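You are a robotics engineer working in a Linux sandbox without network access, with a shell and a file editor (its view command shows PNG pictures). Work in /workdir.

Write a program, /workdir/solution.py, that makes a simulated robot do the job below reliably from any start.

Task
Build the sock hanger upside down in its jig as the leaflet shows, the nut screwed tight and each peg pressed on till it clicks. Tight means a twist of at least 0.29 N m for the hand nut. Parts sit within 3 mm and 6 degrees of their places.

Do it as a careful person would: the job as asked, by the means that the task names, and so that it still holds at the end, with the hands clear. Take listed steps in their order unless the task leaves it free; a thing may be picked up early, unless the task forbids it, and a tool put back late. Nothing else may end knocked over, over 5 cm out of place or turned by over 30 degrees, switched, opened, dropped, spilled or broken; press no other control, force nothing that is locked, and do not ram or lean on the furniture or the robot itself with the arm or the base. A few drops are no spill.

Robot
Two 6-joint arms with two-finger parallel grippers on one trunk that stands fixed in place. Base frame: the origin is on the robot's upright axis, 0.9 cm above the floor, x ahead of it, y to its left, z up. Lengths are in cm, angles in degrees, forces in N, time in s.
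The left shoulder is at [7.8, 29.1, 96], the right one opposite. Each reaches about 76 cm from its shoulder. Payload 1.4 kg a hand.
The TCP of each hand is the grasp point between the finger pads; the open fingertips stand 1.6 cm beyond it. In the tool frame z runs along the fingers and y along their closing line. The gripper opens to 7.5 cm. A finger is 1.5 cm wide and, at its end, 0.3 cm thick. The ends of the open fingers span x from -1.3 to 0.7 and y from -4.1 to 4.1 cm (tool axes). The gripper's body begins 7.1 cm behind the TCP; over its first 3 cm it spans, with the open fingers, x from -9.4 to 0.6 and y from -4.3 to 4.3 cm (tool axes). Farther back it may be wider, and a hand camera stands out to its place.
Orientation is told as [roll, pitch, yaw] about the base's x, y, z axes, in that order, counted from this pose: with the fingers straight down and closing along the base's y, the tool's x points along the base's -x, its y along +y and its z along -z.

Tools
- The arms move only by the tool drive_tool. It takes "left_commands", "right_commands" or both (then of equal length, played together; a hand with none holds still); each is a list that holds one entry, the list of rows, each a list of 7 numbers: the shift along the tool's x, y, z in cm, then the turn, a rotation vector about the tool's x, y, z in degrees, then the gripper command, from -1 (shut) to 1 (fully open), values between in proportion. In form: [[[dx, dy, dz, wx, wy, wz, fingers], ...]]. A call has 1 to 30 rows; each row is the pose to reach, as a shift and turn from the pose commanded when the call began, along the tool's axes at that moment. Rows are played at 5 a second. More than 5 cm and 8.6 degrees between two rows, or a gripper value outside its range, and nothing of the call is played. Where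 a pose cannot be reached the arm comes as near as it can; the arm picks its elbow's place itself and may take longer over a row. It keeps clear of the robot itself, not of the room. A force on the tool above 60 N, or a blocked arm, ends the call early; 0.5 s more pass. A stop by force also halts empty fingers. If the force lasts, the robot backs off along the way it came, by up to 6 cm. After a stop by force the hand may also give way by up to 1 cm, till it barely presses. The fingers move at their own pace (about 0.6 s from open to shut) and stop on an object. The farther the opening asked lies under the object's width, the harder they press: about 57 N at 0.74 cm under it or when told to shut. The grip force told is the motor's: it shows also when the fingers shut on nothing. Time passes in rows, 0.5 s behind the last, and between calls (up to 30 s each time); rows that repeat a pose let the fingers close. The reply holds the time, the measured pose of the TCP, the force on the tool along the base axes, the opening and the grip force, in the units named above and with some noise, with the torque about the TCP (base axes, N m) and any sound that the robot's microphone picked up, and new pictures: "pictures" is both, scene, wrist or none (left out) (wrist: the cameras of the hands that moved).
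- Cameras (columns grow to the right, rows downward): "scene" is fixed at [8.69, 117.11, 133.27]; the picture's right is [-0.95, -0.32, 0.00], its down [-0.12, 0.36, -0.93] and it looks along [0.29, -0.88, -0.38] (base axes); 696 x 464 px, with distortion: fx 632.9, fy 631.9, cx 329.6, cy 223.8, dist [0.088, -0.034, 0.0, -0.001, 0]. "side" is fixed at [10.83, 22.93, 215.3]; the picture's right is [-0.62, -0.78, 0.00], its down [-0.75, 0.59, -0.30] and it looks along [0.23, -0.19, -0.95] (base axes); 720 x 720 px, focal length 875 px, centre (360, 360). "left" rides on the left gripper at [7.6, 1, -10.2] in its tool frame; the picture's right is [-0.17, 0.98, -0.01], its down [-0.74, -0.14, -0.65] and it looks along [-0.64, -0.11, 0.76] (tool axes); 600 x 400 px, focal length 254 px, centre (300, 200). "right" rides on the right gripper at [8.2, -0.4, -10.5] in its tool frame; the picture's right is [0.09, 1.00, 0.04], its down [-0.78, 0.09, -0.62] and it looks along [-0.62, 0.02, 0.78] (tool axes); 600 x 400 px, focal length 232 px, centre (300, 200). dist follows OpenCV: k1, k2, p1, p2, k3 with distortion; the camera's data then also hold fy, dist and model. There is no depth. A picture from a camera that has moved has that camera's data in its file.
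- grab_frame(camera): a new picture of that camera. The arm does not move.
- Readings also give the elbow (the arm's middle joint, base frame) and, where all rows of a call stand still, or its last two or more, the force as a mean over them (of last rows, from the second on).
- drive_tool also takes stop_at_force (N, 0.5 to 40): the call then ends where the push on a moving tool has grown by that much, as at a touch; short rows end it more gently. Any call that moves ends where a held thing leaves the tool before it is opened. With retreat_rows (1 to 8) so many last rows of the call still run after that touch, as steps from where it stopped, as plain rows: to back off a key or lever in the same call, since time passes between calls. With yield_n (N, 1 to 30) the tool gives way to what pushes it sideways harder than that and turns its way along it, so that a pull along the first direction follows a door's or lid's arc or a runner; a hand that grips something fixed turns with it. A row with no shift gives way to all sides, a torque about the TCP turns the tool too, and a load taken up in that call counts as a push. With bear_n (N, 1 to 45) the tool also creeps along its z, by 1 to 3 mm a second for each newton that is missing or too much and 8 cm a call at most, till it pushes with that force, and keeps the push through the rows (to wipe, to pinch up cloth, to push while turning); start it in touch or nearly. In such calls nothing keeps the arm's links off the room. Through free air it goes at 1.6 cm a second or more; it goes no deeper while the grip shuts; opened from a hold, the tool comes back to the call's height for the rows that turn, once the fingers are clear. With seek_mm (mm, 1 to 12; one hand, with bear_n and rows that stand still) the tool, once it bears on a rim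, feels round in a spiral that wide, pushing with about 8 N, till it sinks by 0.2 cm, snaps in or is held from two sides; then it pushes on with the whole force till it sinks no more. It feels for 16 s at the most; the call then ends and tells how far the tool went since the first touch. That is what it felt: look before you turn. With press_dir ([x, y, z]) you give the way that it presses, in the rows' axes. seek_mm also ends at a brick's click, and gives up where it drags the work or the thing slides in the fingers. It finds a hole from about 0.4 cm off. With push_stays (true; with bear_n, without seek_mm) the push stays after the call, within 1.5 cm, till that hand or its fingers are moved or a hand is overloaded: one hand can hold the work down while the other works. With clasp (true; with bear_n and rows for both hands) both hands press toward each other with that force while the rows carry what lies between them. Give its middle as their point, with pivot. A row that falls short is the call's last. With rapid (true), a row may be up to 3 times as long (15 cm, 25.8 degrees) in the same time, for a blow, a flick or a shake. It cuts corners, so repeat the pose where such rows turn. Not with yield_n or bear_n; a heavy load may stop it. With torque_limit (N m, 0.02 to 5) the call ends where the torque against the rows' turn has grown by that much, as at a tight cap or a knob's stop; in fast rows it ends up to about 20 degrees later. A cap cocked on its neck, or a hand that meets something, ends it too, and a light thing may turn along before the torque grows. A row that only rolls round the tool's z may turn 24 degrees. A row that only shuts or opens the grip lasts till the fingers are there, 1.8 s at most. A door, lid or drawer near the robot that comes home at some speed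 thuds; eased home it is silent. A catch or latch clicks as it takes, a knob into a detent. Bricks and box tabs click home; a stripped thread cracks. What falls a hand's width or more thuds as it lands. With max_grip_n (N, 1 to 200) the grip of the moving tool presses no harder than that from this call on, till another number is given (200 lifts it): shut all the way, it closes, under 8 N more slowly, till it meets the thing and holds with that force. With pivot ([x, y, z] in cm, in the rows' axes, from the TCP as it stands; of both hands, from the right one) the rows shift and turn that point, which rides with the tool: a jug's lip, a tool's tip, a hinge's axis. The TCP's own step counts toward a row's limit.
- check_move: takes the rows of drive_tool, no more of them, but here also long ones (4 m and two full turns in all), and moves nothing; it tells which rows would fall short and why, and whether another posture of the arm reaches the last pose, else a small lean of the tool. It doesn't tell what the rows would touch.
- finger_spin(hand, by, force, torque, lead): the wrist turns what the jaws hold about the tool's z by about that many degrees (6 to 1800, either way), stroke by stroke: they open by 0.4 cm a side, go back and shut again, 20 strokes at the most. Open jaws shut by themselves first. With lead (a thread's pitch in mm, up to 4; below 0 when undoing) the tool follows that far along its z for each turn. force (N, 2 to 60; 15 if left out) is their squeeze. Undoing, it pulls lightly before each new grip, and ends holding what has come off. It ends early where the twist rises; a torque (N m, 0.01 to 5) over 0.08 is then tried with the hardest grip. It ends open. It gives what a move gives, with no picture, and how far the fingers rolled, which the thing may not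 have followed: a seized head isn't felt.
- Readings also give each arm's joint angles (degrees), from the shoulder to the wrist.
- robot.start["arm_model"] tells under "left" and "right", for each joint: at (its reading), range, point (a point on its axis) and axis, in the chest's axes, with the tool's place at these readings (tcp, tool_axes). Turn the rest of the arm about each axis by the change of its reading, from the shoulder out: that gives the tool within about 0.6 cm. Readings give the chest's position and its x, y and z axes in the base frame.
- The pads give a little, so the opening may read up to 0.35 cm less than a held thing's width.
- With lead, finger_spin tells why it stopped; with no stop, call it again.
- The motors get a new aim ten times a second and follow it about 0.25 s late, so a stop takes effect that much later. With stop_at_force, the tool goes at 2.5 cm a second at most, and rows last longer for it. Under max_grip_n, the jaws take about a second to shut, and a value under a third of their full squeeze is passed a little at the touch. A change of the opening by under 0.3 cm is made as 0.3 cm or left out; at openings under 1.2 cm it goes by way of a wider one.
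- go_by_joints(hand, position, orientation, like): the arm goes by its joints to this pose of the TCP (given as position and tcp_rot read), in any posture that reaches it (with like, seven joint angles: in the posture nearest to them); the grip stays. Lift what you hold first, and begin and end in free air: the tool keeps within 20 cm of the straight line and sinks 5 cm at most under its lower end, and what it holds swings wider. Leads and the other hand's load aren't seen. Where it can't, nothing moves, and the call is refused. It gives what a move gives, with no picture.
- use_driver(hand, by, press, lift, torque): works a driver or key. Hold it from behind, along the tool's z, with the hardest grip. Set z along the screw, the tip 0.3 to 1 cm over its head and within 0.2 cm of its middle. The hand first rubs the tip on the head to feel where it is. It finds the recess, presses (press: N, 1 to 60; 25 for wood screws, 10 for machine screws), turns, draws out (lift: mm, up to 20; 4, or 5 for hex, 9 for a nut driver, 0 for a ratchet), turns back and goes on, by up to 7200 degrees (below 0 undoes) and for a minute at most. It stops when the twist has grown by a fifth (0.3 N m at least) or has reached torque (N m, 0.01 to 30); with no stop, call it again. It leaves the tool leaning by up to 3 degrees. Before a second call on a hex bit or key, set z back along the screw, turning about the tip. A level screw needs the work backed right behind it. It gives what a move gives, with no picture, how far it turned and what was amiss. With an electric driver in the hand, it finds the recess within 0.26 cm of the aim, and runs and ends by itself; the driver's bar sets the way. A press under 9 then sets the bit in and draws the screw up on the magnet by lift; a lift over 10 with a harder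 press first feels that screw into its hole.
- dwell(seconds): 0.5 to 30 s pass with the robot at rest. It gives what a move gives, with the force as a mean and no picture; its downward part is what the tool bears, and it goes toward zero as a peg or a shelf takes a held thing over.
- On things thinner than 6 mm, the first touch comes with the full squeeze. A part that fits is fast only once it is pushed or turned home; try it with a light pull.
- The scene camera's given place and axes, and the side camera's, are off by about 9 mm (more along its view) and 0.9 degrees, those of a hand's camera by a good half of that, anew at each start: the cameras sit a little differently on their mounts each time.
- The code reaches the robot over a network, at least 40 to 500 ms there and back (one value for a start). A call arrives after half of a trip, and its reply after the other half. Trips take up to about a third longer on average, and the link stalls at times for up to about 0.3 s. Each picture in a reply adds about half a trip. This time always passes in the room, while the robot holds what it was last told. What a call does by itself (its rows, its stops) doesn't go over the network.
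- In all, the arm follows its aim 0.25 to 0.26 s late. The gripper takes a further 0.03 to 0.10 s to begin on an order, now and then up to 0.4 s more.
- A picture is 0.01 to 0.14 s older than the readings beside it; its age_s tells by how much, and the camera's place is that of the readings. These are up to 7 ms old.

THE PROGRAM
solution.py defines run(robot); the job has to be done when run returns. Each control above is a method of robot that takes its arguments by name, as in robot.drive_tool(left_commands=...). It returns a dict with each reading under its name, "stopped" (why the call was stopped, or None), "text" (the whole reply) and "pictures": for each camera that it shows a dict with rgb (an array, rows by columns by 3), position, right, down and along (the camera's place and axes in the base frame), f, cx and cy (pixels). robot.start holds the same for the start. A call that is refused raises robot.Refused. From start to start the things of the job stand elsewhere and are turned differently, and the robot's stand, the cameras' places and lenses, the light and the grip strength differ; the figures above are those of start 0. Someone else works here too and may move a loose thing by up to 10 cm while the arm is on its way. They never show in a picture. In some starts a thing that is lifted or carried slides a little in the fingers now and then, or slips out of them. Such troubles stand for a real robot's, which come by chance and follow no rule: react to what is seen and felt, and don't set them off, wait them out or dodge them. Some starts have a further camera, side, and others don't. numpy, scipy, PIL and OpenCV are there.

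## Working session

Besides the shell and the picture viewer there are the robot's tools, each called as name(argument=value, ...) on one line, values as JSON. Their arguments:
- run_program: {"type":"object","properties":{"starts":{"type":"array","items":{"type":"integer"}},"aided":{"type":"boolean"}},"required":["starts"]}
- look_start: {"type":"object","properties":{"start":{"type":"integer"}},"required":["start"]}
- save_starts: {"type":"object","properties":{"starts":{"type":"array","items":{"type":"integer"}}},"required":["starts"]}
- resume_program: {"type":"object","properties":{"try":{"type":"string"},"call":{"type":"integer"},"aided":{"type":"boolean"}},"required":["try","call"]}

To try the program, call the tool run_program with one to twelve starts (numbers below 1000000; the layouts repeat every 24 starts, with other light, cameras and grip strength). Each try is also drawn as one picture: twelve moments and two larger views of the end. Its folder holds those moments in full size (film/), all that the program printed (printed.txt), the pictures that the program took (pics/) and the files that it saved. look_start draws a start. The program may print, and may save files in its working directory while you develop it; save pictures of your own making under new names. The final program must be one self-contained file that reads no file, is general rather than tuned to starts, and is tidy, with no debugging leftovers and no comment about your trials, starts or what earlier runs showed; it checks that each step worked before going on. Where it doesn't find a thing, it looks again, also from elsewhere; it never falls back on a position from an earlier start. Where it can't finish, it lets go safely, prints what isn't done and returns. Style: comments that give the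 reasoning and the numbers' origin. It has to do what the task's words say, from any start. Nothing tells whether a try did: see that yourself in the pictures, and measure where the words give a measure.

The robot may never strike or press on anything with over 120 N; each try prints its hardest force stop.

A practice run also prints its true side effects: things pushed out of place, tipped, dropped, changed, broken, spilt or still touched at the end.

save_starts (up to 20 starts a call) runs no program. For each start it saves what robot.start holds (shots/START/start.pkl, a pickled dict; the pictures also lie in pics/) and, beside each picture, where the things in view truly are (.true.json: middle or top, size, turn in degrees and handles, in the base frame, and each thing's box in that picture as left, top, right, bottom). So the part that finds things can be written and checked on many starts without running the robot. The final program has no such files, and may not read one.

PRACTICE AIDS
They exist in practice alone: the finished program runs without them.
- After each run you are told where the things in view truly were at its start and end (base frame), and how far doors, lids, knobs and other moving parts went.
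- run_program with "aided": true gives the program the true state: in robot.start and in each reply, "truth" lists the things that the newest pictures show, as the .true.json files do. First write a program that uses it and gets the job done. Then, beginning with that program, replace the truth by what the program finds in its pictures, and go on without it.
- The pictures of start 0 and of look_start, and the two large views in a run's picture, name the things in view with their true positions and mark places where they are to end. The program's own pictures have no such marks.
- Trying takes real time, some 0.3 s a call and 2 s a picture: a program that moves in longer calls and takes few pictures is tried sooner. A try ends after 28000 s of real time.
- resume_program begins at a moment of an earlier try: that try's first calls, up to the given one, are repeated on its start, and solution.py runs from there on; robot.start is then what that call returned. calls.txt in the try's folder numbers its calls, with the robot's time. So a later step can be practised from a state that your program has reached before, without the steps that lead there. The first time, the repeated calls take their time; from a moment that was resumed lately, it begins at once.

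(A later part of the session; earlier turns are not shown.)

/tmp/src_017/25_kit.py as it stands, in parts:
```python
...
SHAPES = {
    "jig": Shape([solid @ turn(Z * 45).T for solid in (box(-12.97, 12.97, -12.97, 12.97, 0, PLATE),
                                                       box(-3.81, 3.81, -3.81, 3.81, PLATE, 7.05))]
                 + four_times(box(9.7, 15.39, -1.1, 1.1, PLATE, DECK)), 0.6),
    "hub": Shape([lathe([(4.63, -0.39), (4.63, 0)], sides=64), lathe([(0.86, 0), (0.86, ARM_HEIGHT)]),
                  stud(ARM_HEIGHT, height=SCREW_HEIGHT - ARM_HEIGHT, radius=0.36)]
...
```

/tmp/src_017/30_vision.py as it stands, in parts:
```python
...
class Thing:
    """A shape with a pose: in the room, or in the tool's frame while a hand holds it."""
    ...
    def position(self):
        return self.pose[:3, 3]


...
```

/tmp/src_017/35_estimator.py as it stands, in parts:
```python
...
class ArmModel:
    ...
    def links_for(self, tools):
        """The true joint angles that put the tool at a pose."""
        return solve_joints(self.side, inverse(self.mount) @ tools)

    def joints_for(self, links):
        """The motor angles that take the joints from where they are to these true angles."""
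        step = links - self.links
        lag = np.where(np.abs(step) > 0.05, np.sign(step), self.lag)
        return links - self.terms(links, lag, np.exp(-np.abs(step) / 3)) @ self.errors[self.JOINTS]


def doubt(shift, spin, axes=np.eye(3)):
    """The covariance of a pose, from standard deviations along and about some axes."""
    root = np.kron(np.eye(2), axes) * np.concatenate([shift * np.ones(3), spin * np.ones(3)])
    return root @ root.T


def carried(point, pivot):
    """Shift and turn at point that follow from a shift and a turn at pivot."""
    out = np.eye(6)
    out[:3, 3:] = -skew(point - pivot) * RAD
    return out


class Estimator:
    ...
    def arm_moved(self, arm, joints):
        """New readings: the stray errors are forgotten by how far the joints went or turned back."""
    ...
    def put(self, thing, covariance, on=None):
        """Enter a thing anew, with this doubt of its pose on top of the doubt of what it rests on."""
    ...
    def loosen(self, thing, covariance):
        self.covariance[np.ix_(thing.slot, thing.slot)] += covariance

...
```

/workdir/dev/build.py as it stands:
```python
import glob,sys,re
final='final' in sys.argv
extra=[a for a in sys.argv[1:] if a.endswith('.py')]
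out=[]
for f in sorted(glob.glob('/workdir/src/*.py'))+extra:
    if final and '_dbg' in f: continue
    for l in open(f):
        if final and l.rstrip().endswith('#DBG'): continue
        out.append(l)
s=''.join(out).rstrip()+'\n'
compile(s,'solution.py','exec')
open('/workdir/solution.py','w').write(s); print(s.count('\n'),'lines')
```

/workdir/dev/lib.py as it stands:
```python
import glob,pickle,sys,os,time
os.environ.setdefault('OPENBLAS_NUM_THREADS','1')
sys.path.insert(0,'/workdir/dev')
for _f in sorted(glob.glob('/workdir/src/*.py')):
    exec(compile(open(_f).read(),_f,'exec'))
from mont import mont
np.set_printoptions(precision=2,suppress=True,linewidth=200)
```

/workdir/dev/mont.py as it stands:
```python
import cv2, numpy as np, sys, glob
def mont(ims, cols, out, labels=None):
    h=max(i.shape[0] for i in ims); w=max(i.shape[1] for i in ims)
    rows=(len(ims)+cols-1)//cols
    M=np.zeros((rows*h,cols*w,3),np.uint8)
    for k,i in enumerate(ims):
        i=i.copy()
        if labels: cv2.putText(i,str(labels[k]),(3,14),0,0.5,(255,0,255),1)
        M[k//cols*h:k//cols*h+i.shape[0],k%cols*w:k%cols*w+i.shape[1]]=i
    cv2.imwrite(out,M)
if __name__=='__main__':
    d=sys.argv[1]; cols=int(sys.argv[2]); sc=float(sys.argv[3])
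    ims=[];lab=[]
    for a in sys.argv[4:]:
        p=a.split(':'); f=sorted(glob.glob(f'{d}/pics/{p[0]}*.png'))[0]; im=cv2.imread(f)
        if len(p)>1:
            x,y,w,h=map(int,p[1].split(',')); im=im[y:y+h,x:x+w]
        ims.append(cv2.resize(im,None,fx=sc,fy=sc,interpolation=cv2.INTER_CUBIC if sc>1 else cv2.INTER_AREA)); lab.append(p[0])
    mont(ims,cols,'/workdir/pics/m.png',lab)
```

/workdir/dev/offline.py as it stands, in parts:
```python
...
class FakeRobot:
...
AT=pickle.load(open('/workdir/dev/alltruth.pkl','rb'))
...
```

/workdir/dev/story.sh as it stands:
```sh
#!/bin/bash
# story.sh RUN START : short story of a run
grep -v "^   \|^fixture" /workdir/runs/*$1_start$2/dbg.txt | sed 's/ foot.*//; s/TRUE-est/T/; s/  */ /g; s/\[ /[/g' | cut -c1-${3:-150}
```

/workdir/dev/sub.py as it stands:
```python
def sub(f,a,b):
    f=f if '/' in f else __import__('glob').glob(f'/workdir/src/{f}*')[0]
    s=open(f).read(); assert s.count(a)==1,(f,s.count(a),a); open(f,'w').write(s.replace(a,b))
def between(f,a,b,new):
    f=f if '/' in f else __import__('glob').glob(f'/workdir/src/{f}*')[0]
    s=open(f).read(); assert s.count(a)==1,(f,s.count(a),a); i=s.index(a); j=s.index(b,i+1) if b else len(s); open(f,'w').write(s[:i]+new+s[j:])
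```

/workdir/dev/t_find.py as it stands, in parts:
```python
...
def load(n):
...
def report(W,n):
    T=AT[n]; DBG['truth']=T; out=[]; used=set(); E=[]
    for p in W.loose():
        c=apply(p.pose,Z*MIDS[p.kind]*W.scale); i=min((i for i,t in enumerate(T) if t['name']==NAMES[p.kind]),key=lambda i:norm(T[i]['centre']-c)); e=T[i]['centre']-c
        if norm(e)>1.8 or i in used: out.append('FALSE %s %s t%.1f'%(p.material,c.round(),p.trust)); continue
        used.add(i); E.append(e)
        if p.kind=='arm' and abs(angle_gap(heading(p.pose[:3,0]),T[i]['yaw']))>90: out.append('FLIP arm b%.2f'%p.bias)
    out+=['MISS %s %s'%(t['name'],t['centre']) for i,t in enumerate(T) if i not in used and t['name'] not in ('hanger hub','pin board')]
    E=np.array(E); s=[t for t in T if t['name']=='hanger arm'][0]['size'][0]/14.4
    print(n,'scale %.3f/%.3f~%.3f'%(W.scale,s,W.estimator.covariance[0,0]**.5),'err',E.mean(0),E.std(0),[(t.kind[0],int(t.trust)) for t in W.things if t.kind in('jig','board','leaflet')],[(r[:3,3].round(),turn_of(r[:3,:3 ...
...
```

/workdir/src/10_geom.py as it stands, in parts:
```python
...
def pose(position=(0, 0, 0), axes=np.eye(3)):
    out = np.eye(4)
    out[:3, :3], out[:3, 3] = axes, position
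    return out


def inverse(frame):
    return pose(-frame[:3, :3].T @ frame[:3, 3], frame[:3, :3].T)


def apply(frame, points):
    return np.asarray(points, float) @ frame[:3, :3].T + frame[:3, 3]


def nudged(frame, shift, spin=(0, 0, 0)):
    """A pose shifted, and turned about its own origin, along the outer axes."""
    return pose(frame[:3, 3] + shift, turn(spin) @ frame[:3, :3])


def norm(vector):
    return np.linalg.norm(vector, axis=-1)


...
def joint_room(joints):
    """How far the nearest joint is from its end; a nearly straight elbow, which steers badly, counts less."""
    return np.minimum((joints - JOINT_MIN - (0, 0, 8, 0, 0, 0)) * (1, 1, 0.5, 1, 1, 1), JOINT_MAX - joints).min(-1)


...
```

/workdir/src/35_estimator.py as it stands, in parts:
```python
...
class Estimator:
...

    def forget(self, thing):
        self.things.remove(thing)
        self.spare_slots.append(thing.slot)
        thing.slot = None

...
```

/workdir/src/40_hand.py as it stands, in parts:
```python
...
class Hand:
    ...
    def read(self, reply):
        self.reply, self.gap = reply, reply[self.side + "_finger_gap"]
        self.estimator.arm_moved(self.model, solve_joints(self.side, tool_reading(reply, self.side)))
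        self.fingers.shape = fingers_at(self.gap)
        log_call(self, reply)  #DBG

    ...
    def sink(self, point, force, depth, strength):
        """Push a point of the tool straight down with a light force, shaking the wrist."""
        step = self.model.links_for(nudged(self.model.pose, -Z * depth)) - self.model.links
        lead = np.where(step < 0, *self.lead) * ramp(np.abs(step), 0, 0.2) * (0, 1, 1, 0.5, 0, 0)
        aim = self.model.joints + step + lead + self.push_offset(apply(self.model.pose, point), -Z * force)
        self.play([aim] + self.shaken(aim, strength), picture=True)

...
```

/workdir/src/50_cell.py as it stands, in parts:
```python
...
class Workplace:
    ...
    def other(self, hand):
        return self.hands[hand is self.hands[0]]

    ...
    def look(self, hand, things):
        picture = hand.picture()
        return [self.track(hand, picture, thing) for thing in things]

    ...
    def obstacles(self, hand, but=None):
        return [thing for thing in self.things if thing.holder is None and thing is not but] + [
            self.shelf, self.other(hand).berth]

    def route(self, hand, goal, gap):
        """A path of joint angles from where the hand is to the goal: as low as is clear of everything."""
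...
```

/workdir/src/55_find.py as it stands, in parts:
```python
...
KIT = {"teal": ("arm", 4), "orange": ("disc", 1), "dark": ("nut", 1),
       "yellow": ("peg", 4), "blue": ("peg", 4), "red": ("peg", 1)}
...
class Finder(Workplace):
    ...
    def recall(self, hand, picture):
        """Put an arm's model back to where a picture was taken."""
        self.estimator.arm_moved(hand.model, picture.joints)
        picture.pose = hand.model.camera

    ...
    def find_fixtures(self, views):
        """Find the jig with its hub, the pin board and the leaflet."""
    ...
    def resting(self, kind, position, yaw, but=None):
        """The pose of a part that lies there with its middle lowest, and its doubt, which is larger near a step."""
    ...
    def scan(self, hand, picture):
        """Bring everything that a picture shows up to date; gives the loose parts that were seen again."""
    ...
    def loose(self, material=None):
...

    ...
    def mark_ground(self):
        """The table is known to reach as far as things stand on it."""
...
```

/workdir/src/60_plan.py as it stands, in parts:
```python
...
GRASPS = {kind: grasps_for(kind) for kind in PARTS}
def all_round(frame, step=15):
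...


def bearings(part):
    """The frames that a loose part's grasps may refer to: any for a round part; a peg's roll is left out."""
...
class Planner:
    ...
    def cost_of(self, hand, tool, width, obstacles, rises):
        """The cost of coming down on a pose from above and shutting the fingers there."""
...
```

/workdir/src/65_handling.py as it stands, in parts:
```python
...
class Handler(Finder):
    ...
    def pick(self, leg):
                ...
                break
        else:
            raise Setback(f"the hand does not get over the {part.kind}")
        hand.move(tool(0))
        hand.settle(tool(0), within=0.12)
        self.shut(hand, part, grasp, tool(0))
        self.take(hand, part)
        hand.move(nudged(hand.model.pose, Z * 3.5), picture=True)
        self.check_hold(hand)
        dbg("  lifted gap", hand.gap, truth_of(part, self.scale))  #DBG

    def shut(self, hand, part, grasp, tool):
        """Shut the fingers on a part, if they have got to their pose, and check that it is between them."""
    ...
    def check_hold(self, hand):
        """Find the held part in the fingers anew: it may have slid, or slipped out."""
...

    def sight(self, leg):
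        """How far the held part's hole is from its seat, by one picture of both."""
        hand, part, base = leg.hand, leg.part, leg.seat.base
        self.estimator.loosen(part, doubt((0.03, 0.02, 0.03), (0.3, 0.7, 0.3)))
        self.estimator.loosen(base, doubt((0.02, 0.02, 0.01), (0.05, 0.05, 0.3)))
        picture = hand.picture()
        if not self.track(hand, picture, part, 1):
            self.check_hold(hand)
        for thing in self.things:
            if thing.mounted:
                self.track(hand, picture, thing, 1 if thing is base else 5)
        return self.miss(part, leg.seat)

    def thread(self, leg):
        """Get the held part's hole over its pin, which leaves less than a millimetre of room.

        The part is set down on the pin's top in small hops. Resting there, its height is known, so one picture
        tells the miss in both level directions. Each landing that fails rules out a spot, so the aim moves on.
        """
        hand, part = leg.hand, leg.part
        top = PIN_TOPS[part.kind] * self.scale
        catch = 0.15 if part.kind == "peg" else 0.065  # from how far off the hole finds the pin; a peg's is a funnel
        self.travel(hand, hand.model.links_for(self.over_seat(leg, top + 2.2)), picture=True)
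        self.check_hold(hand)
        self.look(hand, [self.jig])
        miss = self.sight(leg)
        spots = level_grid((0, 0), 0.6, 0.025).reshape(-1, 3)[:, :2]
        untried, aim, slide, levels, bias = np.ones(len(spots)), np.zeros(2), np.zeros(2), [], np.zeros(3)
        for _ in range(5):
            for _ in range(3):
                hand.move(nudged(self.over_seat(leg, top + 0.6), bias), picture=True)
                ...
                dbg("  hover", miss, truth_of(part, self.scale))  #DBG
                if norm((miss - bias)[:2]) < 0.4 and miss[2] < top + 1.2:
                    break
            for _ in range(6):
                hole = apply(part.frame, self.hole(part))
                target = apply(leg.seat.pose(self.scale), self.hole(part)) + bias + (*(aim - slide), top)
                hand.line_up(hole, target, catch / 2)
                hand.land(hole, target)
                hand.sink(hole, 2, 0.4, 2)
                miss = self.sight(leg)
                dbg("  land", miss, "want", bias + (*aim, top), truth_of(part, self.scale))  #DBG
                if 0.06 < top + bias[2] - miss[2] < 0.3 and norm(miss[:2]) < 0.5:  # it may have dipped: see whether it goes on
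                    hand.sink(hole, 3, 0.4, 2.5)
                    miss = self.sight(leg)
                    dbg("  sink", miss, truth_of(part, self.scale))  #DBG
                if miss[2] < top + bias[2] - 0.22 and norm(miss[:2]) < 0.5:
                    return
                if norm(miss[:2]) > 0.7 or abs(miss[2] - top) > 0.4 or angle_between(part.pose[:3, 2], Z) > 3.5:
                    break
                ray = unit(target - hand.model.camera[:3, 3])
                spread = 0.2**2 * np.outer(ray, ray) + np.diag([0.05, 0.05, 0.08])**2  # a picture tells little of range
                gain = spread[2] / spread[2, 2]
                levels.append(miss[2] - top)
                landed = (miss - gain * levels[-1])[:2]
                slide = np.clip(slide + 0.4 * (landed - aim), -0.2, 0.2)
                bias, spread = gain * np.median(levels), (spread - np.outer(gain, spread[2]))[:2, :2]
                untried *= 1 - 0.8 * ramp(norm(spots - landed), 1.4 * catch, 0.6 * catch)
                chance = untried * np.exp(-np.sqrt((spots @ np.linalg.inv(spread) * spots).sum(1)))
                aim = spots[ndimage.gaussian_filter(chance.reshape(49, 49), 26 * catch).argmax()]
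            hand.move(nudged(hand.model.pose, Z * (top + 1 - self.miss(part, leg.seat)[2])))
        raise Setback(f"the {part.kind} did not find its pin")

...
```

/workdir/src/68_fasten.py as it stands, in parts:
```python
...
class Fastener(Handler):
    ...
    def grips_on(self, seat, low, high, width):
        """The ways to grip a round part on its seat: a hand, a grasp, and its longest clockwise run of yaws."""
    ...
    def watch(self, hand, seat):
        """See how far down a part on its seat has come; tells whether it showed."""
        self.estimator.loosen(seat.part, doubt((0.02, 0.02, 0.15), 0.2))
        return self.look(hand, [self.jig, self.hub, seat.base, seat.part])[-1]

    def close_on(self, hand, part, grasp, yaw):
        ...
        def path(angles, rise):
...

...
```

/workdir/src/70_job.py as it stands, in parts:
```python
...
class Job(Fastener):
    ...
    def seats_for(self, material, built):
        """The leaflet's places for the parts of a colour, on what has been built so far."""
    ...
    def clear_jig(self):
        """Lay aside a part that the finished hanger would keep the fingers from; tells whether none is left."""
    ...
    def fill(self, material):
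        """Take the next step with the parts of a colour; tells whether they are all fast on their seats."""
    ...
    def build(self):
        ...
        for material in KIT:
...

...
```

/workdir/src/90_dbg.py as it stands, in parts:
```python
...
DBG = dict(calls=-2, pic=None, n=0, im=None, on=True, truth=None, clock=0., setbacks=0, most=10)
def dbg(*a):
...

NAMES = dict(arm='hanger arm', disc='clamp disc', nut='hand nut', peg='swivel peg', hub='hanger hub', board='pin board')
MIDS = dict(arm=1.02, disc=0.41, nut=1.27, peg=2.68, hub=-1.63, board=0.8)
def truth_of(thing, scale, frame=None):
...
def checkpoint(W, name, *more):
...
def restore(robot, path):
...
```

```bash
cd /workdir; dev/story.sh 021 3 110 | grep -v "SAVED\|at grasp\|lifted\|hover" | head -130
```

```text
RESUME /workdir/runs/017_start3/dbg.txt ['dark1']
TIGHTEN right (0, 0.4, 0, 0) 138 -93
 stroke True False [-0.02 0. 0.82] T [0.02 -0.13 0.09] tilt 0/0 yaw 41.0/-25
 stroke True False [-0.02 0. 0.77] T [0.03 -0.12 0.03] tilt 0/0 yaw 170.0/-25
 stroke True False [-0.03 -0.01 0.67] T [0.04 -0.11 0.12] tilt 0/0 yaw -60.0/-25
 stroke True False [-0.03 -0. 0.61] T [0.04 -0.11 0.08] tilt 0/0 yaw 70.0/-25
 stroke True False [-0.03 0. 0.53] T [0.05 -0.02 0.06] tilt 0/1 yaw -160.0/-25
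 stroke True False [-0.03 0.01 0.46] T [0.05 -0.12 0.03] tilt 0/1 yaw -31.0/-25
 stroke True False [-0.03 0.01 0.38] T [0.05 -0.03 0.11] tilt 0/1 yaw 97.0/-25
 stroke True False [-0.03 0.01 0.3 ] T [0.05 -0.12 0.09] tilt 0/1 yaw -134.0/-25
 stroke True False [-0.03 0.01 0.22] T [0.05 -0.03 0.07] tilt 0/1 yaw -5.0/-25
 stroke True False [-0.03 0.01 0.15] T [0.06 -0.03 0.04] tilt 0/1 yaw 124.0/-25
 stroke True True [-0.04 0.01 0.13] T [0.06 -0.12 0.06] tilt 0/1 yaw 72.0/-25
 TIGHT [-0.04 0.01 0.15] T [0.07 -0.03 0.04] tilt 0/1 yaw 45.0/-25
PICK peg yellow right (2.85, -0.47, 0, -12) [35.86 -26.51 75.31] cost 2.4 seat
 land [0.2 0.04 0.88] want [0. 0. 0.88] T [0.03 -0.22 0.13] tilt 1/1 yaw -41.0/140
 land [0.07 0.01 0.79] want [-0.02 -0.02 0.88] T [0.09 -0.09 0.14] tilt 2/1 yaw -41.0/140
 sink [0.08 -0.02 0.6 ] T [-0.01 -0.07 0.14] tilt 2/2 yaw -40.0/140
 press 9 [1.1, -0.7, 7.7] [-0.05 -0. -0.14] False
 press 12 [1.9, -1.0, 10.4] [-0.11 -0.02 -0.36] False
 press 15 [1.8, 0.4, 12.2] [-0.33 -0.02 -0.63] False
 press 18 [0.0, 0.1, 17.5] [-0.49 -0.09 -1.09] True
 CONFIRM 0.94/0.93 0.76/0.77 shift 0.05 T [-0.12 -0.31 0.23] tilt 1/0 yaw -41.0/140
PICK peg yellow right (3.7, -0.42, 0, 48) [50.12 -38.13 75.91] cost 10.7 relay
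 laid True T [0.24 -0.42 0.04] tilt 93/92 yaw 32.0/-151
PICK peg yellow left (2.85, -0.47, 0, -12) [34.17 10.84 75.36] cost 1.0 seat
 land [0.09 -0.14 0.81] want [0. 0. 0.88] T [0.11 -0.2 0.16] tilt 1/2 yaw 109.0/-72
 sink [0.11 -0.19 0.68] T [0.08 -0.27 0.1 ] tilt 1/2 yaw 109.0/-72
 land [0.12 -0.21 0.7 ] want [-0.06 0.22 0.68] T [0.04 -0.25 0.1 ] tilt 1/2 yaw 109.0/-72
 land [0.16 -0.25 0.71] want [-0.06 0.21 0.69] T [0.09 -0.23 0.1 ] tilt 2/3 yaw 109.0/-72
 land [0.17 -0.25 0.73] want [-0.05 0.2 0.7 ] T [0.06 -0.23 0.09] tilt 2/3 yaw 109.0/-72
 land [0.19 -0.28 0.73] want [-0.05 0.19 0.7 ] T [0.11 -0.22 0.09] tilt 2/3 yaw 109.0/-71
 land [0.22 -0.3 0.75] want [-0.05 0.18 0.71] T [0.06 -0.21 0.08] tilt 3/4 yaw 110.0/-71
 land [-0.14 -0.03 0.58] want [-0.05 0.18 0.71] T [0.16 -0.18 0.21] tilt 0/1 yaw 109.0/-72
 sink [0.04 -0.15 0.64] T [0.12 -0.19 0.15] tilt 1/2 yaw 109.0/-72
 land [0.07 -0.19 0.66] want [-0.05 0.19 0.7 ] T [0.06 -0.26 0.14] tilt 1/2 yaw 109.0/-72
 land [0.15 -0.25 0.7 ] want [-0.05 0.2 0.7 ] T [0.08 -0.22 0.1 ] tilt 2/3 yaw 109.0/-72
 land [0.15 -0.26 0.71] want [-0.05 0.2 0.7 ] T [0.05 -0.22 0.1 ] tilt 2/3 yaw 109.0/-72
 land [0.15 -0.26 0.72] want [-0.05 0.2 0.7 ] T [0.03 -0.23 0.1 ] tilt 2/3 yaw 109.0/-72
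 land [0.17 -0.27 0.72] want [-0.05 0.19 0.71] T [0.09 -0.32 0.1 ] tilt 2/4 yaw 109.0/-72
 land [-0.2 0.01 0.56] want [-0.05 0.19 0.71] T [0.14 -0.3 0.21] tilt 0/1 yaw 109.0/-72
 sink [-0.07 -0.11 0.56] T [0.13 -0.21 0.21] tilt 0/2 yaw 109.0/-72
 land [0.07 -0.21 0.63] want [-0.05 0.19 0.7 ] T [0.02 -0.23 0.14] tilt 1/2 yaw 109.0/-72
 sink [0.1 -0.24 0.64] T [0.08 -0.2 0.15] tilt 1/3 yaw 109.0/-72
 land [0.11 -0.24 0.67] want [-0.05 0.2 0.7 ] T [0.04 -0.29 0.13] tilt 2/3 yaw 109.0/-72
 land [0.1 -0.24 0.68] want [-0.05 0.2 0.7 ] T [0.02 -0.29 0.12] tilt 2/4 yaw 109.0/-72
 land [-0.23 0.01 0.54] want [-0.05 0.2 0.7 ] T [0.1 -0.27 0.22] tilt 0/1 yaw 108.0/-72
 sink [-0.04 -0.13 0.58] T [0.06 -0.26 0.18] tilt 1/2 yaw 109.0/-72
 land [0.05 -0.21 0.63] want [-0.06 0.21 0.69] T [0.08 -0.21 0.14] tilt 2/3 yaw 109.0/-72
 land [0.05 -0.21 0.66] want [-0.06 0.22 0.68] T [0.07 -0.31 0.12] tilt 2/3 yaw 109.0/-72
 land [0.06 -0.21 0.68] want [-0.06 0.23 0.67] T [0.04 -0.3 0.11] tilt 2/4 yaw 109.0/-72
 land [-0.22 -0. 0.54] want [-0.06 0.23 0.67] T [0.07 -0.25 0.21] tilt 0/2 yaw 109.0/-72
 sink [-0.09 -0.12 0.54] T [0.06 -0.26 0.22] tilt 1/2 yaw 109.0/-72
 land [0.03 -0.2 0.61] want [-0.06 0.23 0.67] T [0.06 -0.22 0.16] tilt 2/3 yaw 109.0/-72
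 land [0.06 -0.22 0.64] want [-0.06 0.24 0.66] T [0.03 -0.3 0.14] tilt 2/4 yaw 109.0/-72
SETBACK the peg did not find its pin
 laid True T [0.26 -0.31 0.16] tilt 93/94 yaw -119.0/80
PICK peg yellow left (2.85, -0.47, 0, -24) [45.2 13.76 75.31] cost 1.7 seat
 land [0.04 -0.27 1.07] want [0. 0. 0.88] T [0.49 -0.21 0.52] tilt 4/3 yaw 104.0/-77
 land [0.17 -0.01 1.17] want [0.01 -0.01 1.07] T [0.35 -0.25 0.42] tilt 3/3 yaw 105.0/-76
 land [0.07 -0.06 1.14] want [-0.01 0. 1.12] T [0.29 -0.32 0.44] tilt 2/2 yaw 106.0/-75
 land [0.04 0.17 1.07] want [-0.03 0.13 1.14] T [0.3 -0.35 0.41] tilt 2/2 yaw 107.0/-74
 sink [0.21 0.06 0.98] T [0.25 -0.36 0.5 ] tilt 2/3 yaw 107.0/-74
 land [-0.08 0.13 1.07] want [-0.05 0.13 1.1 ] T [0.28 -0.34 0.42] tilt 2/3 yaw 107.0/-74
 land [-0.59 0.05 1.06] want [-0.06 0.33 1.07] T [0.74 -0.04 0.52] tilt 2/3 yaw 108.0/-74
 land [-0.15 0.72 0.15] want [-0.09 0.35 1.07] T [0.58 -0.03 0.42] tilt 0/0 yaw 105.0/-76
 land [0.04 0.99 -0.24] want [-0.09 0.35 1.07] T [0.37 -0.38 0.82] tilt 1/0 yaw 106.0/-75
 land [-0.11 0.97 -0.35] want [-0.09 0.35 1.07] T [0.31 -0.36 0.94] tilt 1/1 yaw 105.0/-76
 land [-0.3 1.02 -0.25] want [-0.09 0.35 1.07] T [0.39 -0.25 0.83] tilt 2/1 yaw 105.0/-76
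SETBACK the peg did not find its pin
 laid True T [0.63 -0.53 0.15] tilt 93/93 yaw -117.0/80
PICK peg yellow left (3.7, -0.42, 0, -12) [45.08 13.91 75.3 ] cost 2.7 seat
SETBACK the peg sits oddly in the fingers
 laid True T [0.78 -0.43 0.2 ] tilt 93/94 yaw -118.0/76
PICK peg yellow left (3.7, -0.42, 0, -24) [44.88 13.87 75.3 ] cost 3.3 seat
SETBACK the peg sits oddly in the fingers
 laid True T [0.65 -0.51 0.16] tilt 93/93 yaw -120.0/81
PICK peg yellow left (3.7, -0.42, 0, 0) [44.85 14.02 75.29] cost 5.3 seat
SETBACK the peg sits oddly in the fingers
 laid True T [0.44 -0.6 0.18] tilt 93/94 yaw -120.0/65
PICK peg yellow left (2.85, -0.47, 0, -12) [45.16 13.81 75.3 ] cost 4.4 seat
SETBACK the peg sits oddly in the fingers
 laid True T [0.53 -0.58 0.17] tilt 93/94 yaw -119.0/70
PICK peg yellow left (2.85, -0.47, 0, -24) [45.06 13.79 75.31] cost 3.8 seat
SETBACK the peg sits oddly in the fingers
 laid True T [0.47 -0.42 0.15] tilt 93/93 yaw -119.0/77
PICK peg yellow left (3.7, -0.42, 0, -12) [45.03 13.82 75.3 ] cost 4.7 seat
SETBACK the peg sits oddly in the fingers
 laid True T [0.41 -0.41 0.2 ] tilt 93/94 yaw -119.0/72
PICK peg yellow left (3.7, -0.42, 0, -24) [45.07 13.72 75.3 ] cost 5.6 seat
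 land [-0.56 0.47 -1.26] want [0. 0. 0.87] T [0.19 -0.4 0.88] tilt 2/1 yaw 104.0/-76
SETBACK the peg sits oddly in the fingers
 laid True T [0.47 -0.46 0.16] tilt 93/94 yaw -117.0/76
PICK peg yellow left (3.7, -0.42, 0, 0) [44.95 14. 75.31] cost 7.7 seat
SETBACK the peg sits oddly in the fingers
```

```bash
cd /workdir && for r in 018_start5 019_start5 020_start5 021_start3; do echo $r $(stat -c '%w' runs/$r | cut -c12-19) $(find runs/$r -type f -printf '%TT\n' | sort | sed -n '1p;$p' | cut -c1-8); done; ls runs/021_start3/pics | wc -l; ls -l --time-style=full-iso runs/021_start3/pics | awk '{print $7,$9}' | sort | sed -n '2p;100p;200p;300p;400p;$p'; cat runs/021_start3/printed.txt | head -3; sed -n '306,312p' runs/021_start3/calls.txt
```

```text
018_start5 10:18:13 00:00:00 10:30:33
019_start5 10:31:45 00:00:00 10:38:45
020_start5 10:41:51 00:00:00 10:43:09
021_start3 10:53:01 00:00:00 11:34:38
308
00:00:00.000000000 1002_left.json
00:00:00.000000000 465_right.json
00:00:00.000000000 814_left.json
00:00:00.000000000 989_left.json
00:00:00.000000000 998_left.png
Traceback (most recent call last):
  File "solution.py", line 2168, in persist
    if step(*arguments):
306 588.3 s drive_tool
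307 592.2 s drive_tool
308 594.1 s drive_tool
309 595.6 s drive_tool
310 600.9 s drive_tool
311 605.2 s drive_tool
312 606.9 s drive_tool
```

View /workdir/runs/021_start3/film.png

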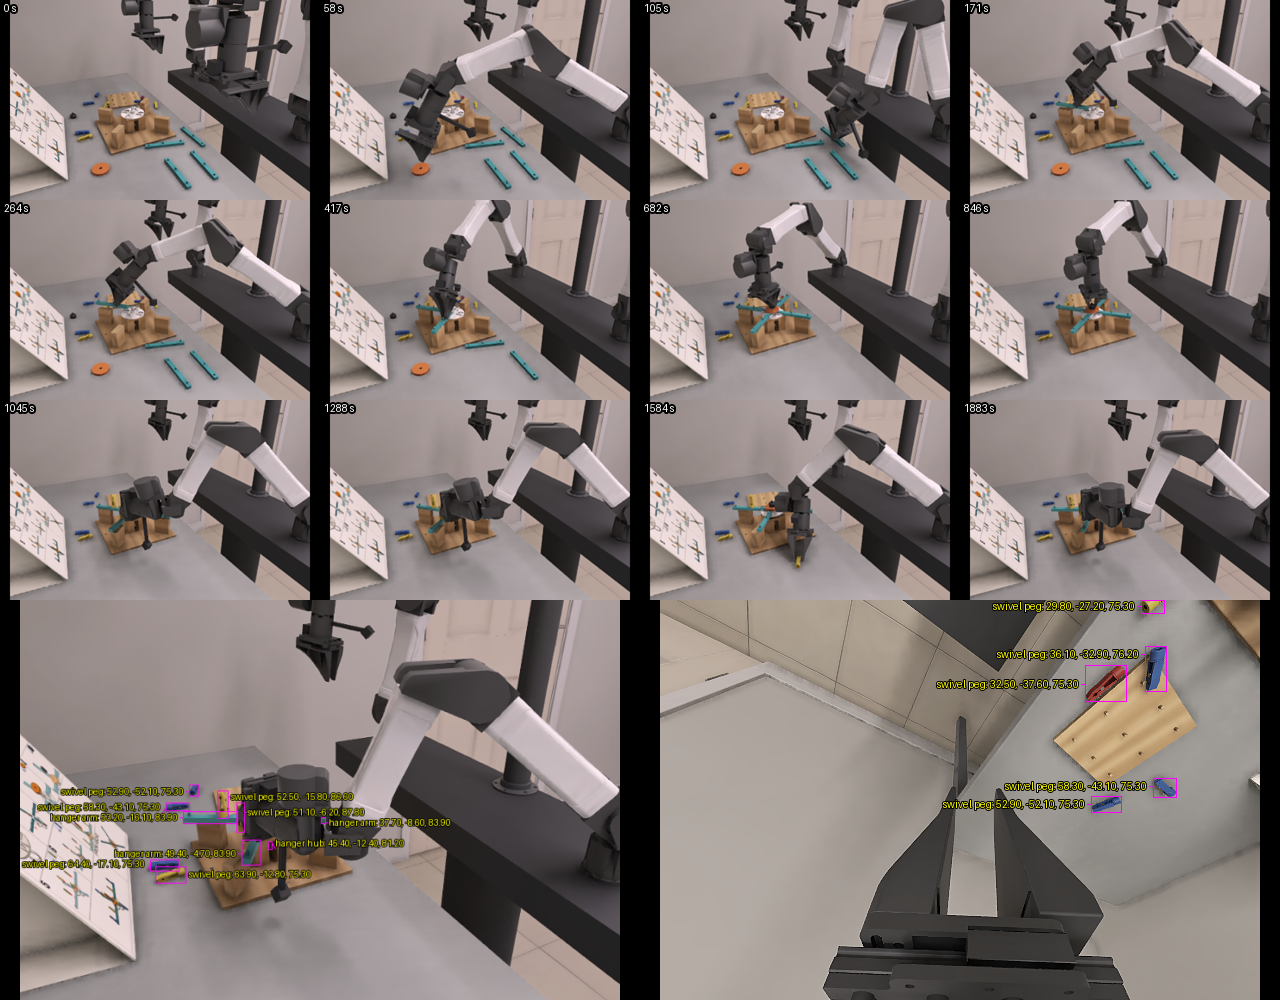

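```bash
cd /workdir && python - <<'E'
exec(open('/workdir/dev/sub.py').read())
between('65','''                hand.sink(hole, 2, 0.4, 2)
''','''                if norm(miss[:2]) > 0.7 or''','''                hand.sink(hole, 2, 0.4, 2)
                miss = self.sight(leg)
                dbg("  land", miss, "want", bias + (*aim, top), truth_of(part, self.scale))  #DBG
                if doubtful < top + bias[2] - miss[2] < sure + 0.08 and norm(miss[:2]) < 0.45:  # see whether it goes on
                    hand.sink(hole, push, 0.4, 2.5)
                    miss = self.sight(leg)
                    dbg("  sink", miss, truth_of(part, self.scale))  #DBG
                if top + bias[2] - miss[2] > sure and norm(miss[:2]) < 0.5:
                    return
''')
sub('65','''        catch = 0.15 if part.kind == "peg" else 0.065  # from how far off the hole finds the pin; a peg's is a funnel
''','''        # From how far off the hole finds the pin, the dips that hint at that and prove it, and the push that it
        # takes. A peg's socket begins with a funnel and then grips; the camera sees it from the side.
        catch, doubtful, sure, push = (0.15, -0.3, 0.13, 6) if part.kind == "peg" else (0.065, 0.06, 0.22, 3)
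''')
sub('65','''                bias, spread = gain * np.median(levels),''','''                bias, spread = gain * max(np.median(levels), -0.05),''')
sub('65','''        self.estimator.loosen(base, doubt((0.02, 0.02, 0.01), (0.05, 0.05, 0.3)))
''','''        self.estimator.loosen(base, doubt((0.01, 0.01, 0.005), (0.03, 0.03, 0.1)))
        self.rattle(1)
''')
sub('65','''    def sight(self, leg):''','''    def rattle(self, amount):
        """The hanger sits loosely in its jig, so it may have shifted as a whole."""
        self.estimator.loosen_together([thing for thing in self.things if thing.mounted], self.hub.position,
                                       amount**2 * doubt((0.02, 0.02, 0.01), (0.05, 0.05, 0.3)))

    def sight(self, leg):''')
sub('35','''    def forget(self, thing):''','''    def loosen_together(self, things, pivot, covariance):
        slots = np.concatenate([thing.slot for thing in things])
        link = np.vstack([carried(thing.position, pivot) for thing in things])
        self.covariance[np.ix_(slots, slots)] += link @ covariance @ link.T

    def forget(self, thing):''')
sub('68','''        self.estimator.loosen(seat.part, doubt((0.02, 0.02, 0.15), 0.2))
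''','''        self.estimator.loosen(seat.part, doubt((0.02, 0.02, 0.15), 0.2))
        self.rattle(3)
''')
sub('65','''        self.check_hold(hand)
        self.look(hand, [self.jig])
''','''        self.check_hold(hand)
        self.look(hand, [self.jig])
        self.rattle(2)
''')
sub('90','most=10','most=7')
E
cat dev/offline.py; cat > dev/t_plan.py <<'E'
import sys; ARGS=sys.argv[1:]; sys.argv=sys.argv[:1]
exec(open('/workdir/dev/t_find.py').read())
DBG['on']=False
def world(n):
    f=f'/tmp/w{n}.pkl'
    global Finder
    FakeRobot.Refused=KeyError
    F=Finder; Finder=Job
    W,views=load(n); Finder=F
    W.find_fixtures(views)
    for h,p in views: W.recall(h,p); W.scan(h,p)
    W.mark_ground()
    T=[t for t in AT[n] if t['name'] in ('hanger arm','swivel peg','hand nut','clamp disc')]
    for p in W.loose():
        if min(norm(np.array(t['centre'])-apply(p.pose,Z*MIDS[p.kind]*W.scale)) for t in T)>2: W.estimator.forget(p)
    for t in T:
        if min(norm(np.array(t['centre'])-apply(p.pose,Z*MIDS[p.kind]*W.scale)) for p in W.loose())>2:
            kind=[k for k,v in NAMES.items() if v==t['name']][0]
            m=[m for m,(k,c) in KIT.items() if k==kind and len(W.loose(m))<c]
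            if m:
                fr,sl=W.resting(kind,np.array(t['centre']),t['yaw']); p=Thing(kind,SHAPES[kind],m[0],fr); p.trust=2; W.estimator.put(p,sl)
    W.mark_ground()
    return W
def goto(W,h,links,gap):
    o=W.other(h)
    if links is not h.park and not o.parked: goto(W,o,o.park,3)
    W.route(h,links,gap); W.estimator.arm_moved(h.model,h.model.joints_for(links))
for n in map(int,ARGS):
    W=world(n); out=[]; t0=time.process_time()
    W.gather=lambda *a:None
    def carry(leg):
        h,p=leg.hand,leg.part
        out.append('%s%s:%s%d/%.0f'%(p.material[0],'' if leg.seat else '~',h.side[0].upper(),leg.grasp.label[3],leg.cost))
        tool=bearings(p)[leg.bearing]@leg.grasp.tool
        try:
            goto(W,h,h.model.links_for(nudged(tool,Z*3.5)),3)
        except Setback: out.append('NOWAY1')
        p.frame=inverse(tool)@p.pose; p.holder=h.model; h.held=p
        try:
            goto(W,h,h.model.links_for(nudged(leg.end,Z*3.3)),1.5)
        except Setback: out.append('NOWAY2')
        p.frame=leg.end@p.frame; p.holder=h.held=None
        if leg.seat: leg.seat.part=p; leg.seat.fast=True; p.mounted=True
    W.carry=carry
    try:
        for _ in range(8):
            if W.clear_jig(): break
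        out.append('|')
        for m in KIT:
            seats=W.seats[m]=W.seats_for(m,W.seats)
            del seats[len(W.loose(m)):]
            for _ in range(14):
                if W.fill(m): break
            if m=='dark':
                h,g,y=max(W.grips_on(seats[0],0.4,1.3,2.62),key=lambda g:len(g[2])-8*g[1].cost); out.append('[%s%d %d]'%(h.side[0],g.label[3],len(y)*7))
    except Setback as e: out.append('FAIL '+str(e)+str([p.position.round() for p in W.loose(m)]))
    print(n,W.hub.position[:2].round(),'%.0fs'%(time.process_time()-t0),' '.join(out),flush=True)
E
python dev/build.py; (timeout 560 python dev/t_plan.py 1 10 15 17 24 26 > /tmp/p1.txt 2>&1 & timeout 560 python dev/t_plan.py 29 31 37 4 6 9 > /tmp/p2.txt 2>&1; wait); cat /tmp/p1.txt /tmp/p2.txt
```

```text
exec(open('/workdir/dev/lib.py').read())
for f in ('exp_truth','exp1'): exec(open(f'/workdir/dev/{f}.py').read())
DBG['on']=False
class FakeRobot:
    def __init__(s,n): s.start=pickle.load(open(f'/workdir/shots/{n}/start.pkl','rb'))
AT=pickle.load(open('/workdir/dev/alltruth.pkl','rb'))
if __name__=='__main__':
  for n in (3,0):
    W=Workplace(FakeRobot(n)); from_truth(W,AT[n]); P=Planner(W)
    for h in W.hands: W.estimator.arm_moved(h.model,h.park.copy())
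    seats = [Seat('arm', 'teal', W.hub, pose(axes=turn(Z * 90 * k)) @ pose(X * (PIN_RADIUS - ARM_HOLE))) for k in range(4)]
    for s in seats:
        t=time.time(); l=P.plan(loose(W,'arm')[0],[s],True); print(l and round(l.cost,1),l and P.way,time.time()-t)
    t=time.time(); print(W.route(l.hand,l.hand.model.links_for(nudged(l.end,Z*3)),3),time.time()-t)
2316 lines
1 [50. -9.] 5s | t~:L20/19 t:R44/2 t~:L34/12 t:R34/2 t:R34/3 t:L44/3 o:L44/1 d:R24/1 [r12 231] y:R44/1 y:R-12/4 y:R34/1 y~:R34/14 y:R44/1 b:R-12/1 b:R-24/2 b:R44/1 b~:R34/8 b:L-12/1 FAIL no red peg is in sight and in reach[array([ 60., -27.,  75.])]
10 [51.  6.] 5s b~:R44/13 | t:L44/2 t:L34/2 t:L34/2 t:L0/2 o:L44/5 d:R44/5 [l34 161] y~:L48/10 y:L-12/2 y:R34/2 y:R44/5 FAIL no yellow peg is in sight and in reach[array([60.,  8., 76.])]
15 [ 46. -36.] 3s y~:R-12/11 b~:R24/17 | t:R12/2 t~:R44/15 t:R34/2 t:R34/6 FAIL no teal arm is in sight and in reach[array([71., -4., 74.])]
17 [43. -3.] 4s y~:R0/16 b~:R-24/12 b~:L24/18 | t:L24/2 t:L0/2 t:L0/2 t:R-12/2 FAIL no orange disc is in sight and in reach[array([45., 19., 74.])]
24 [51.  7.] 6s | t:L34/2 t:L34/2 t:L0/2 t:L24/2 o:L34/3 d:L34/2 [l12 196] y:R-24/3 y~:R44/10 y:L-24/1 y~:L12/12 y:L-12/1 FAIL no yellow peg is in sight and in reach[array([61., 13., 76.])]
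26 [41.  3.] 13s y~:R34/15 y~:L24/11 b~:L34/15 r~:L34/15 b~:R24/23 b~:R12/14 | t:L24/8 t:L0/2 t:L-12/3 t~:L20/15 t:L12/2 o:L12/4 d:L44/4 [l12 231] y:R-12/2 y:L44/2 y:R12/3 y:R44/7 b:R-12/2 b:L44/2 b~:R24/10 b:L-24/1 b~:R24/11 b:L-32/2 r:L-12/3
29 [39. -7.] 12s b~:R24/10 | t:L34/2 t:L12/2 t~:L-12/10 t:L34/2 t~:R44/19 t:L12/2 o:R24/7 d:R34/5 [r0 238] y:R-12/1 y~:R-24/9 y:L44/1 y~:R48/11 y:L-12/1 FAIL no yellow peg is in sight and in reach[array([ 29., -14.,  76.])]
31 [52. -1.] 3s | t~:L0/12 t:R44/2 t:L44/2 t~:L-24/10 t:L24/2 t~:L20/17 t:R44/2 FAIL no orange disc is in sight and in reach[array([74., 11., 75.])]
37 [47.  1.] 2s | t:L34/2 t:L0/2 t:L34/2 t:R-32/3 NOWAY2 FAIL no orange disc is in sight and in reach[array([58., 20., 73.])]
4 [40.  1.] 3s y~:R12/16 | t:L0/1 t:L24/2 t:L12/2 t:L0/7 FAIL no orange disc is in sight and in reach[array([61., 26., 74.])]
6 [51. -2.] 6s y~:L34/14 y~:R44/12 | t~:L20/17 t:R44/3 t:L44/2 t:L24/2 t~:L24/14 t:R44/2 o:L44/3 d:R34/1 [r34 147] y:R-24/2 y:R0/7 y:L44/2 y~:R44/11 y:L-12/2 b:L-12/2 b:R44/2 b:R44/6 b~:R12/11 b:R-24/2 FAIL no red peg is in sight and in reach[array([67., -6., 75.])]
9 [49. 12.] 7s b~:L34/16 | t:L24/2 t:L24/2 t:L12/2 t:L-32/4 o:L44/5 d:R44/4 [l12 231] y:R-24/2 y:R-12/2 y~:R34/12 y:L-24/1 y~:R44/19 y:R44/2 b:L-12/2 b:R-12/2 b:L44/2 b~:R34/16 b:R44/2 r~:R44/10 r:L-24/1
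```

```bash
cd /workdir && python - <<'E'
exec(open('/workdir/dev/sub.py').read())
f='/workdir/dev/t_plan.py'
sub(f,'''    global Finder
''','''    global Finder
    if os.path.exists(f): return restore(None,f)[0]
''')
sub(f,'''    W.mark_ground()
    return W
''','''    W.mark_ground()
    for h in W.hands: del h.grip
    DBG['on']=True; os.chdir('/tmp'); checkpoint(W,f[:-4]); DBG['on']=False
    return W
def why(W,p,frames,final):
    C=collections.Counter(); best=math.inf
    for h in W.hands:
        for g in GRASPS[p.kind]:
            if final and not g.final: continue
            for fr in frames:
                t=fr@g.tool
                if min(joint_room(h.model.links_for(nudged(t,Z*r))) for r in (0,3.5))<2: continue
                obs=W.obstacles(h,p)
                bad=['table'] if W.cost_of(h,t,g.width*W.scale,[],(1.5,3.5))==math.inf else sorted({o.kind for o in obs if W.cost_of(h,t,g.width*W.scale,[o],(1.5,3.5))==math.inf})
                C['+'.join(bad) or 'ok']+=1
    return dict(C)
''')
sub(f,'''out.append('FAIL '+str(e)+str([p.position.round() for p in W.loose(m)]))''','''
        p=W.loose(m)[0]; s=[s for s in seats if not s.part][0]; lf=[t for t in W.things if t.kind=='leaflet'][0]
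        out.append('\\n   FAIL %s at %s (leaflet frame %s) pick %s goal %s'%(m,p.position.round(),apply(inverse(lf.pose),p.position).round(),why(W,p,bearings(p),False),why(W,p,[s.pose(W.scale)] if p.kind=='arm' else all_round(s.pose(W.scale)),True)))
        plan_view(W,n)''')
sub(f,'''def goto(''','''def plan_view(W,n):
    im=np.full((520,1000,3),255,np.uint8); C=dict(teal=(128,128,0),orange=(0,128,255),dark=(0,0,0),yellow=(0,200,200),blue=(255,0,0),red=(0,0,255),wood=(60,110,160),white=(150,150,150))
    P=lambda q:np.int32(np.stack([500-q[...,1]*7,600-q[...,0]*7],-1))
    for t in W.things+[W.shelf]:
        for c in t.shape.corners: cv2.polylines(im,[cv2.convexHull(P(apply(t.pose,c*(W.scale if t.scales else 1))))],True,C[t.material],1,cv2.LINE_AA)
    cv2.putText(im,str(n),(10,30),0,1,(0,0,0)); cv2.imwrite(f'/tmp/plan{n}.png',im)
def goto(''')
E
cat > dev/plans.sh <<'E'
#!/bin/bash
cd /workdir; python dev/build.py >/dev/null; (timeout 560 python dev/t_plan.py 1 10 15 17 24 26 > /tmp/p1.txt 2>&1 & timeout 560 python dev/t_plan.py 29 31 37 4 6 9 > /tmp/p2.txt 2>&1; wait); cat /tmp/p1.txt /tmp/p2.txt
E
chmod +x dev/plans.sh; dev/plans.sh | sed 's/s [^ ].*//'
```

```text
Traceback (most recent call last):
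  File "/workdir/dev/t_plan.py", line 74, in <module>
    if W.fill(m): break
       ~~~~~~^^^
  File "/workdir/src/70_job.py", line 117, in fill
    self.carry(self.next_leg(material, [seat for seat in seat
               ~~~~~~~~~~~~~^^^^^^^^^^^^^^^^^^^^^^^^^^^^^^^^^^^^^^^^^^^^^^^^^^^^^^^^^
  File "/workdir/src/70_job.py", line 103, in next_leg
    raise Setback(f"no {material} {KIT[material][0]} i
x.Setback: no red peg i

During handling of the above exception, another exception occurred:

Traceback (most recent call last):
  File "/workdir/dev/t_plan.py", line 79, in <module>
    out.append('\n   FAIL %
                                                                                                                                        ~~~^^^^^^^^^^^^^^^^^^^^^^^
  File "/workdir/dev/t_plan.py", line 36, in why
    bad=['table'] if W.cost_of(h,t,g.width*W.scale,[],(1.5,3.5))==math.inf else sorted({o.kind for o in ob
                     ^^^^^^^^^
AttributeError: 'Job' object ha
Traceback (most recent call last):
  File "/workdir/dev/t_plan.py", line 74, in <module>
    if W.fill(m): break
       ~~~~~~^^^
  File "/workdir/src/70_job.py", line 117, in fill
    self.carry(self.next_leg(material, [seat for seat in seat
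               ~~~~~~~~~~~~~^^^^^^^^^^^^^^^^^^^^^^^^^^^^^^^^^^^^^^^^^^^^^^^^^^^^^^^^^
  File "/workdir/src/70_job.py", line 103, in next_leg
    raise Setback(f"no {material} {KIT[material][0]} i
x.Setback: no yellow peg i

During handling of the above exception, another exception occurred:

Traceback (most recent call last):
  File "/workdir/dev/t_plan.py", line 79, in <module>
    out.append('\n   FAIL %
                                                                                                                                        ~~~^^^^^^^^^^^^^^^^^^^^^^^
  File "/workdir/dev/t_plan.py", line 36, in why
    bad=['table'] if W.cost_of(h,t,g.width*W.scale,[],(1.5,3.5))==math.inf else sorted({o.kind for o in ob
                     ^^^^^^^^^
AttributeError: 'Job' object ha
```

```bash
cd /workdir && sed -i 's/W.cost_of(/W.planner.cost_of(/g' dev/t_plan.py; dev/plans.sh | sed -E 's/^([0-9]+ \[.*\] [0-9]+s) .*/\1/'; python - <<'E'
import sys,cv2; sys.path.insert(0,'/workdir/dev')
from mont import mont
import glob
fs=sorted(glob.glob('/tmp/plan*.png')); mont([cv2.resize(cv2.imread(f),None,fx=.5,fy=.5,interpolation=cv2.INTER_AREA) for f in fs],3,'/workdir/pics/m.png',['']*len(fs))
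E
```

```text
1 [50. -9.] 9s
   FAIL red at [ 60. -27.  75.] (leaflet frame [-19. -19.   1.]) pick {'table': 3} goal {'table': 1, 'ok': 133, 'peg': 44, 'arm+peg': 7, 'arm+jig+peg': 14, 'arm+jig': 3}
10 [51.  6.] 10s
   FAIL yellow at [60.  8. 76.] (leaflet frame [-15. -13.   1.]) pick {'arm+disc+hub+jig+nut+peg': 2} goal {'ok': 202, 'arm': 5, 'arm+jig+peg': 7, 'arm+jig': 3, 'nut+peg': 2, 'table': 9, 'arm+disc+hub+jig+nut+peg': 5, 'arm+disc+hub+jig+nut': 1, 'nut': 3, 'peg': 4, 'jig': 1, 'arm+nut+peg': 1}
15 [ 46. -36.] 3s
   FAIL teal at [71. -4. 74.] (leaflet frame [-26.  44.   0.]) pick {} goal {'ok': 13}
17 [43. -3.] 7s
   FAIL orange at [45. 19. 74.] (leaflet frame [-24.  20.  -0.]) pick {'table': 118} goal {'ok': 159, 'table': 3}
24 [51.  7.] 11s
   FAIL yellow at [61. 13. 76.] (leaflet frame [-14.  13.   1.]) pick {'arm+hub+jig+peg': 5, 'arm+disc+hub+jig+peg': 7, 'arm+disc+hub+jig+nut+peg': 10, 'arm+jig+peg': 1} goal {'ok': 205, 'table': 11, 'arm': 5, 'arm+jig': 3, 'peg': 5, 'arm+jig+peg': 6, 'nut+peg': 1, 'arm+disc+hub+jig+nut+peg': 5, 'arm+nut+peg': 2, 'jig': 1}
26 [41.  3.] 12s
29 [39. -7.] 19s
   FAIL yellow at [ 29. -14.  76.] (leaflet frame [-35.  -2.   2.]) pick {'shelf': 26, 'peg+shelf': 3, 'arm+peg+shelf': 1, 'arm+jig+peg': 5, 'arm+jig+peg+shelf': 19, 'arm+jig+shelf': 15, 'arm+hub+jig+peg+shelf': 5, 'jig+shelf': 2, 'arm+jig': 7, 'arm+hub+jig+peg': 4, 'arm+disc+hub+jig+peg': 10} goal {'ok': 163, 'shelf': 62, 'arm': 1, 'arm+peg': 2, 'arm+jig': 2, 'arm+jig+peg': 6, 'hub': 2, 'nut': 1, 'peg': 6, 'table': 3, 'arm+jig+shelf': 1, 'arm+disc+hub+jig+nut+peg': 4, 'arm+disc+hub+jig+nut': 4, 'arm+shelf': 5, 'arm+disc+hub+nut+peg': 1, 'arm+disc+hub+nut': 2, 'arm+nut+peg': 1, 'hub+nut': 1, 'disc+nut': 1, 'arm+disc+nut+peg': 1}
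31 [52. -1.] 4s
   FAIL orange at [74. 11. 75.] (leaflet frame [-7. 11. -0.]) pick {} goal {'ok': 44, 'table': 2}
37 [47.  1.] 3s
   FAIL orange at [58. 20. 73.] (leaflet frame [-8. 12.  0.]) pick {'table': 37} goal {'ok': 83, 'table': 1}
4 [40.  1.] 6s
   FAIL orange at [61. 26. 74.] (leaflet frame [ 1. 32.  1.]) pick {'table': 34} goal {'ok': 184, 'table': 2}
6 [51. -2.] 10s
   FAIL red at [67. -6. 75.] (leaflet frame [-8. -1.  1.]) pick {} goal {'ok': 148, 'peg': 48, 'arm+peg': 5, 'arm+jig+peg': 16, 'table': 4}
9 [49. 12.] 7s
```

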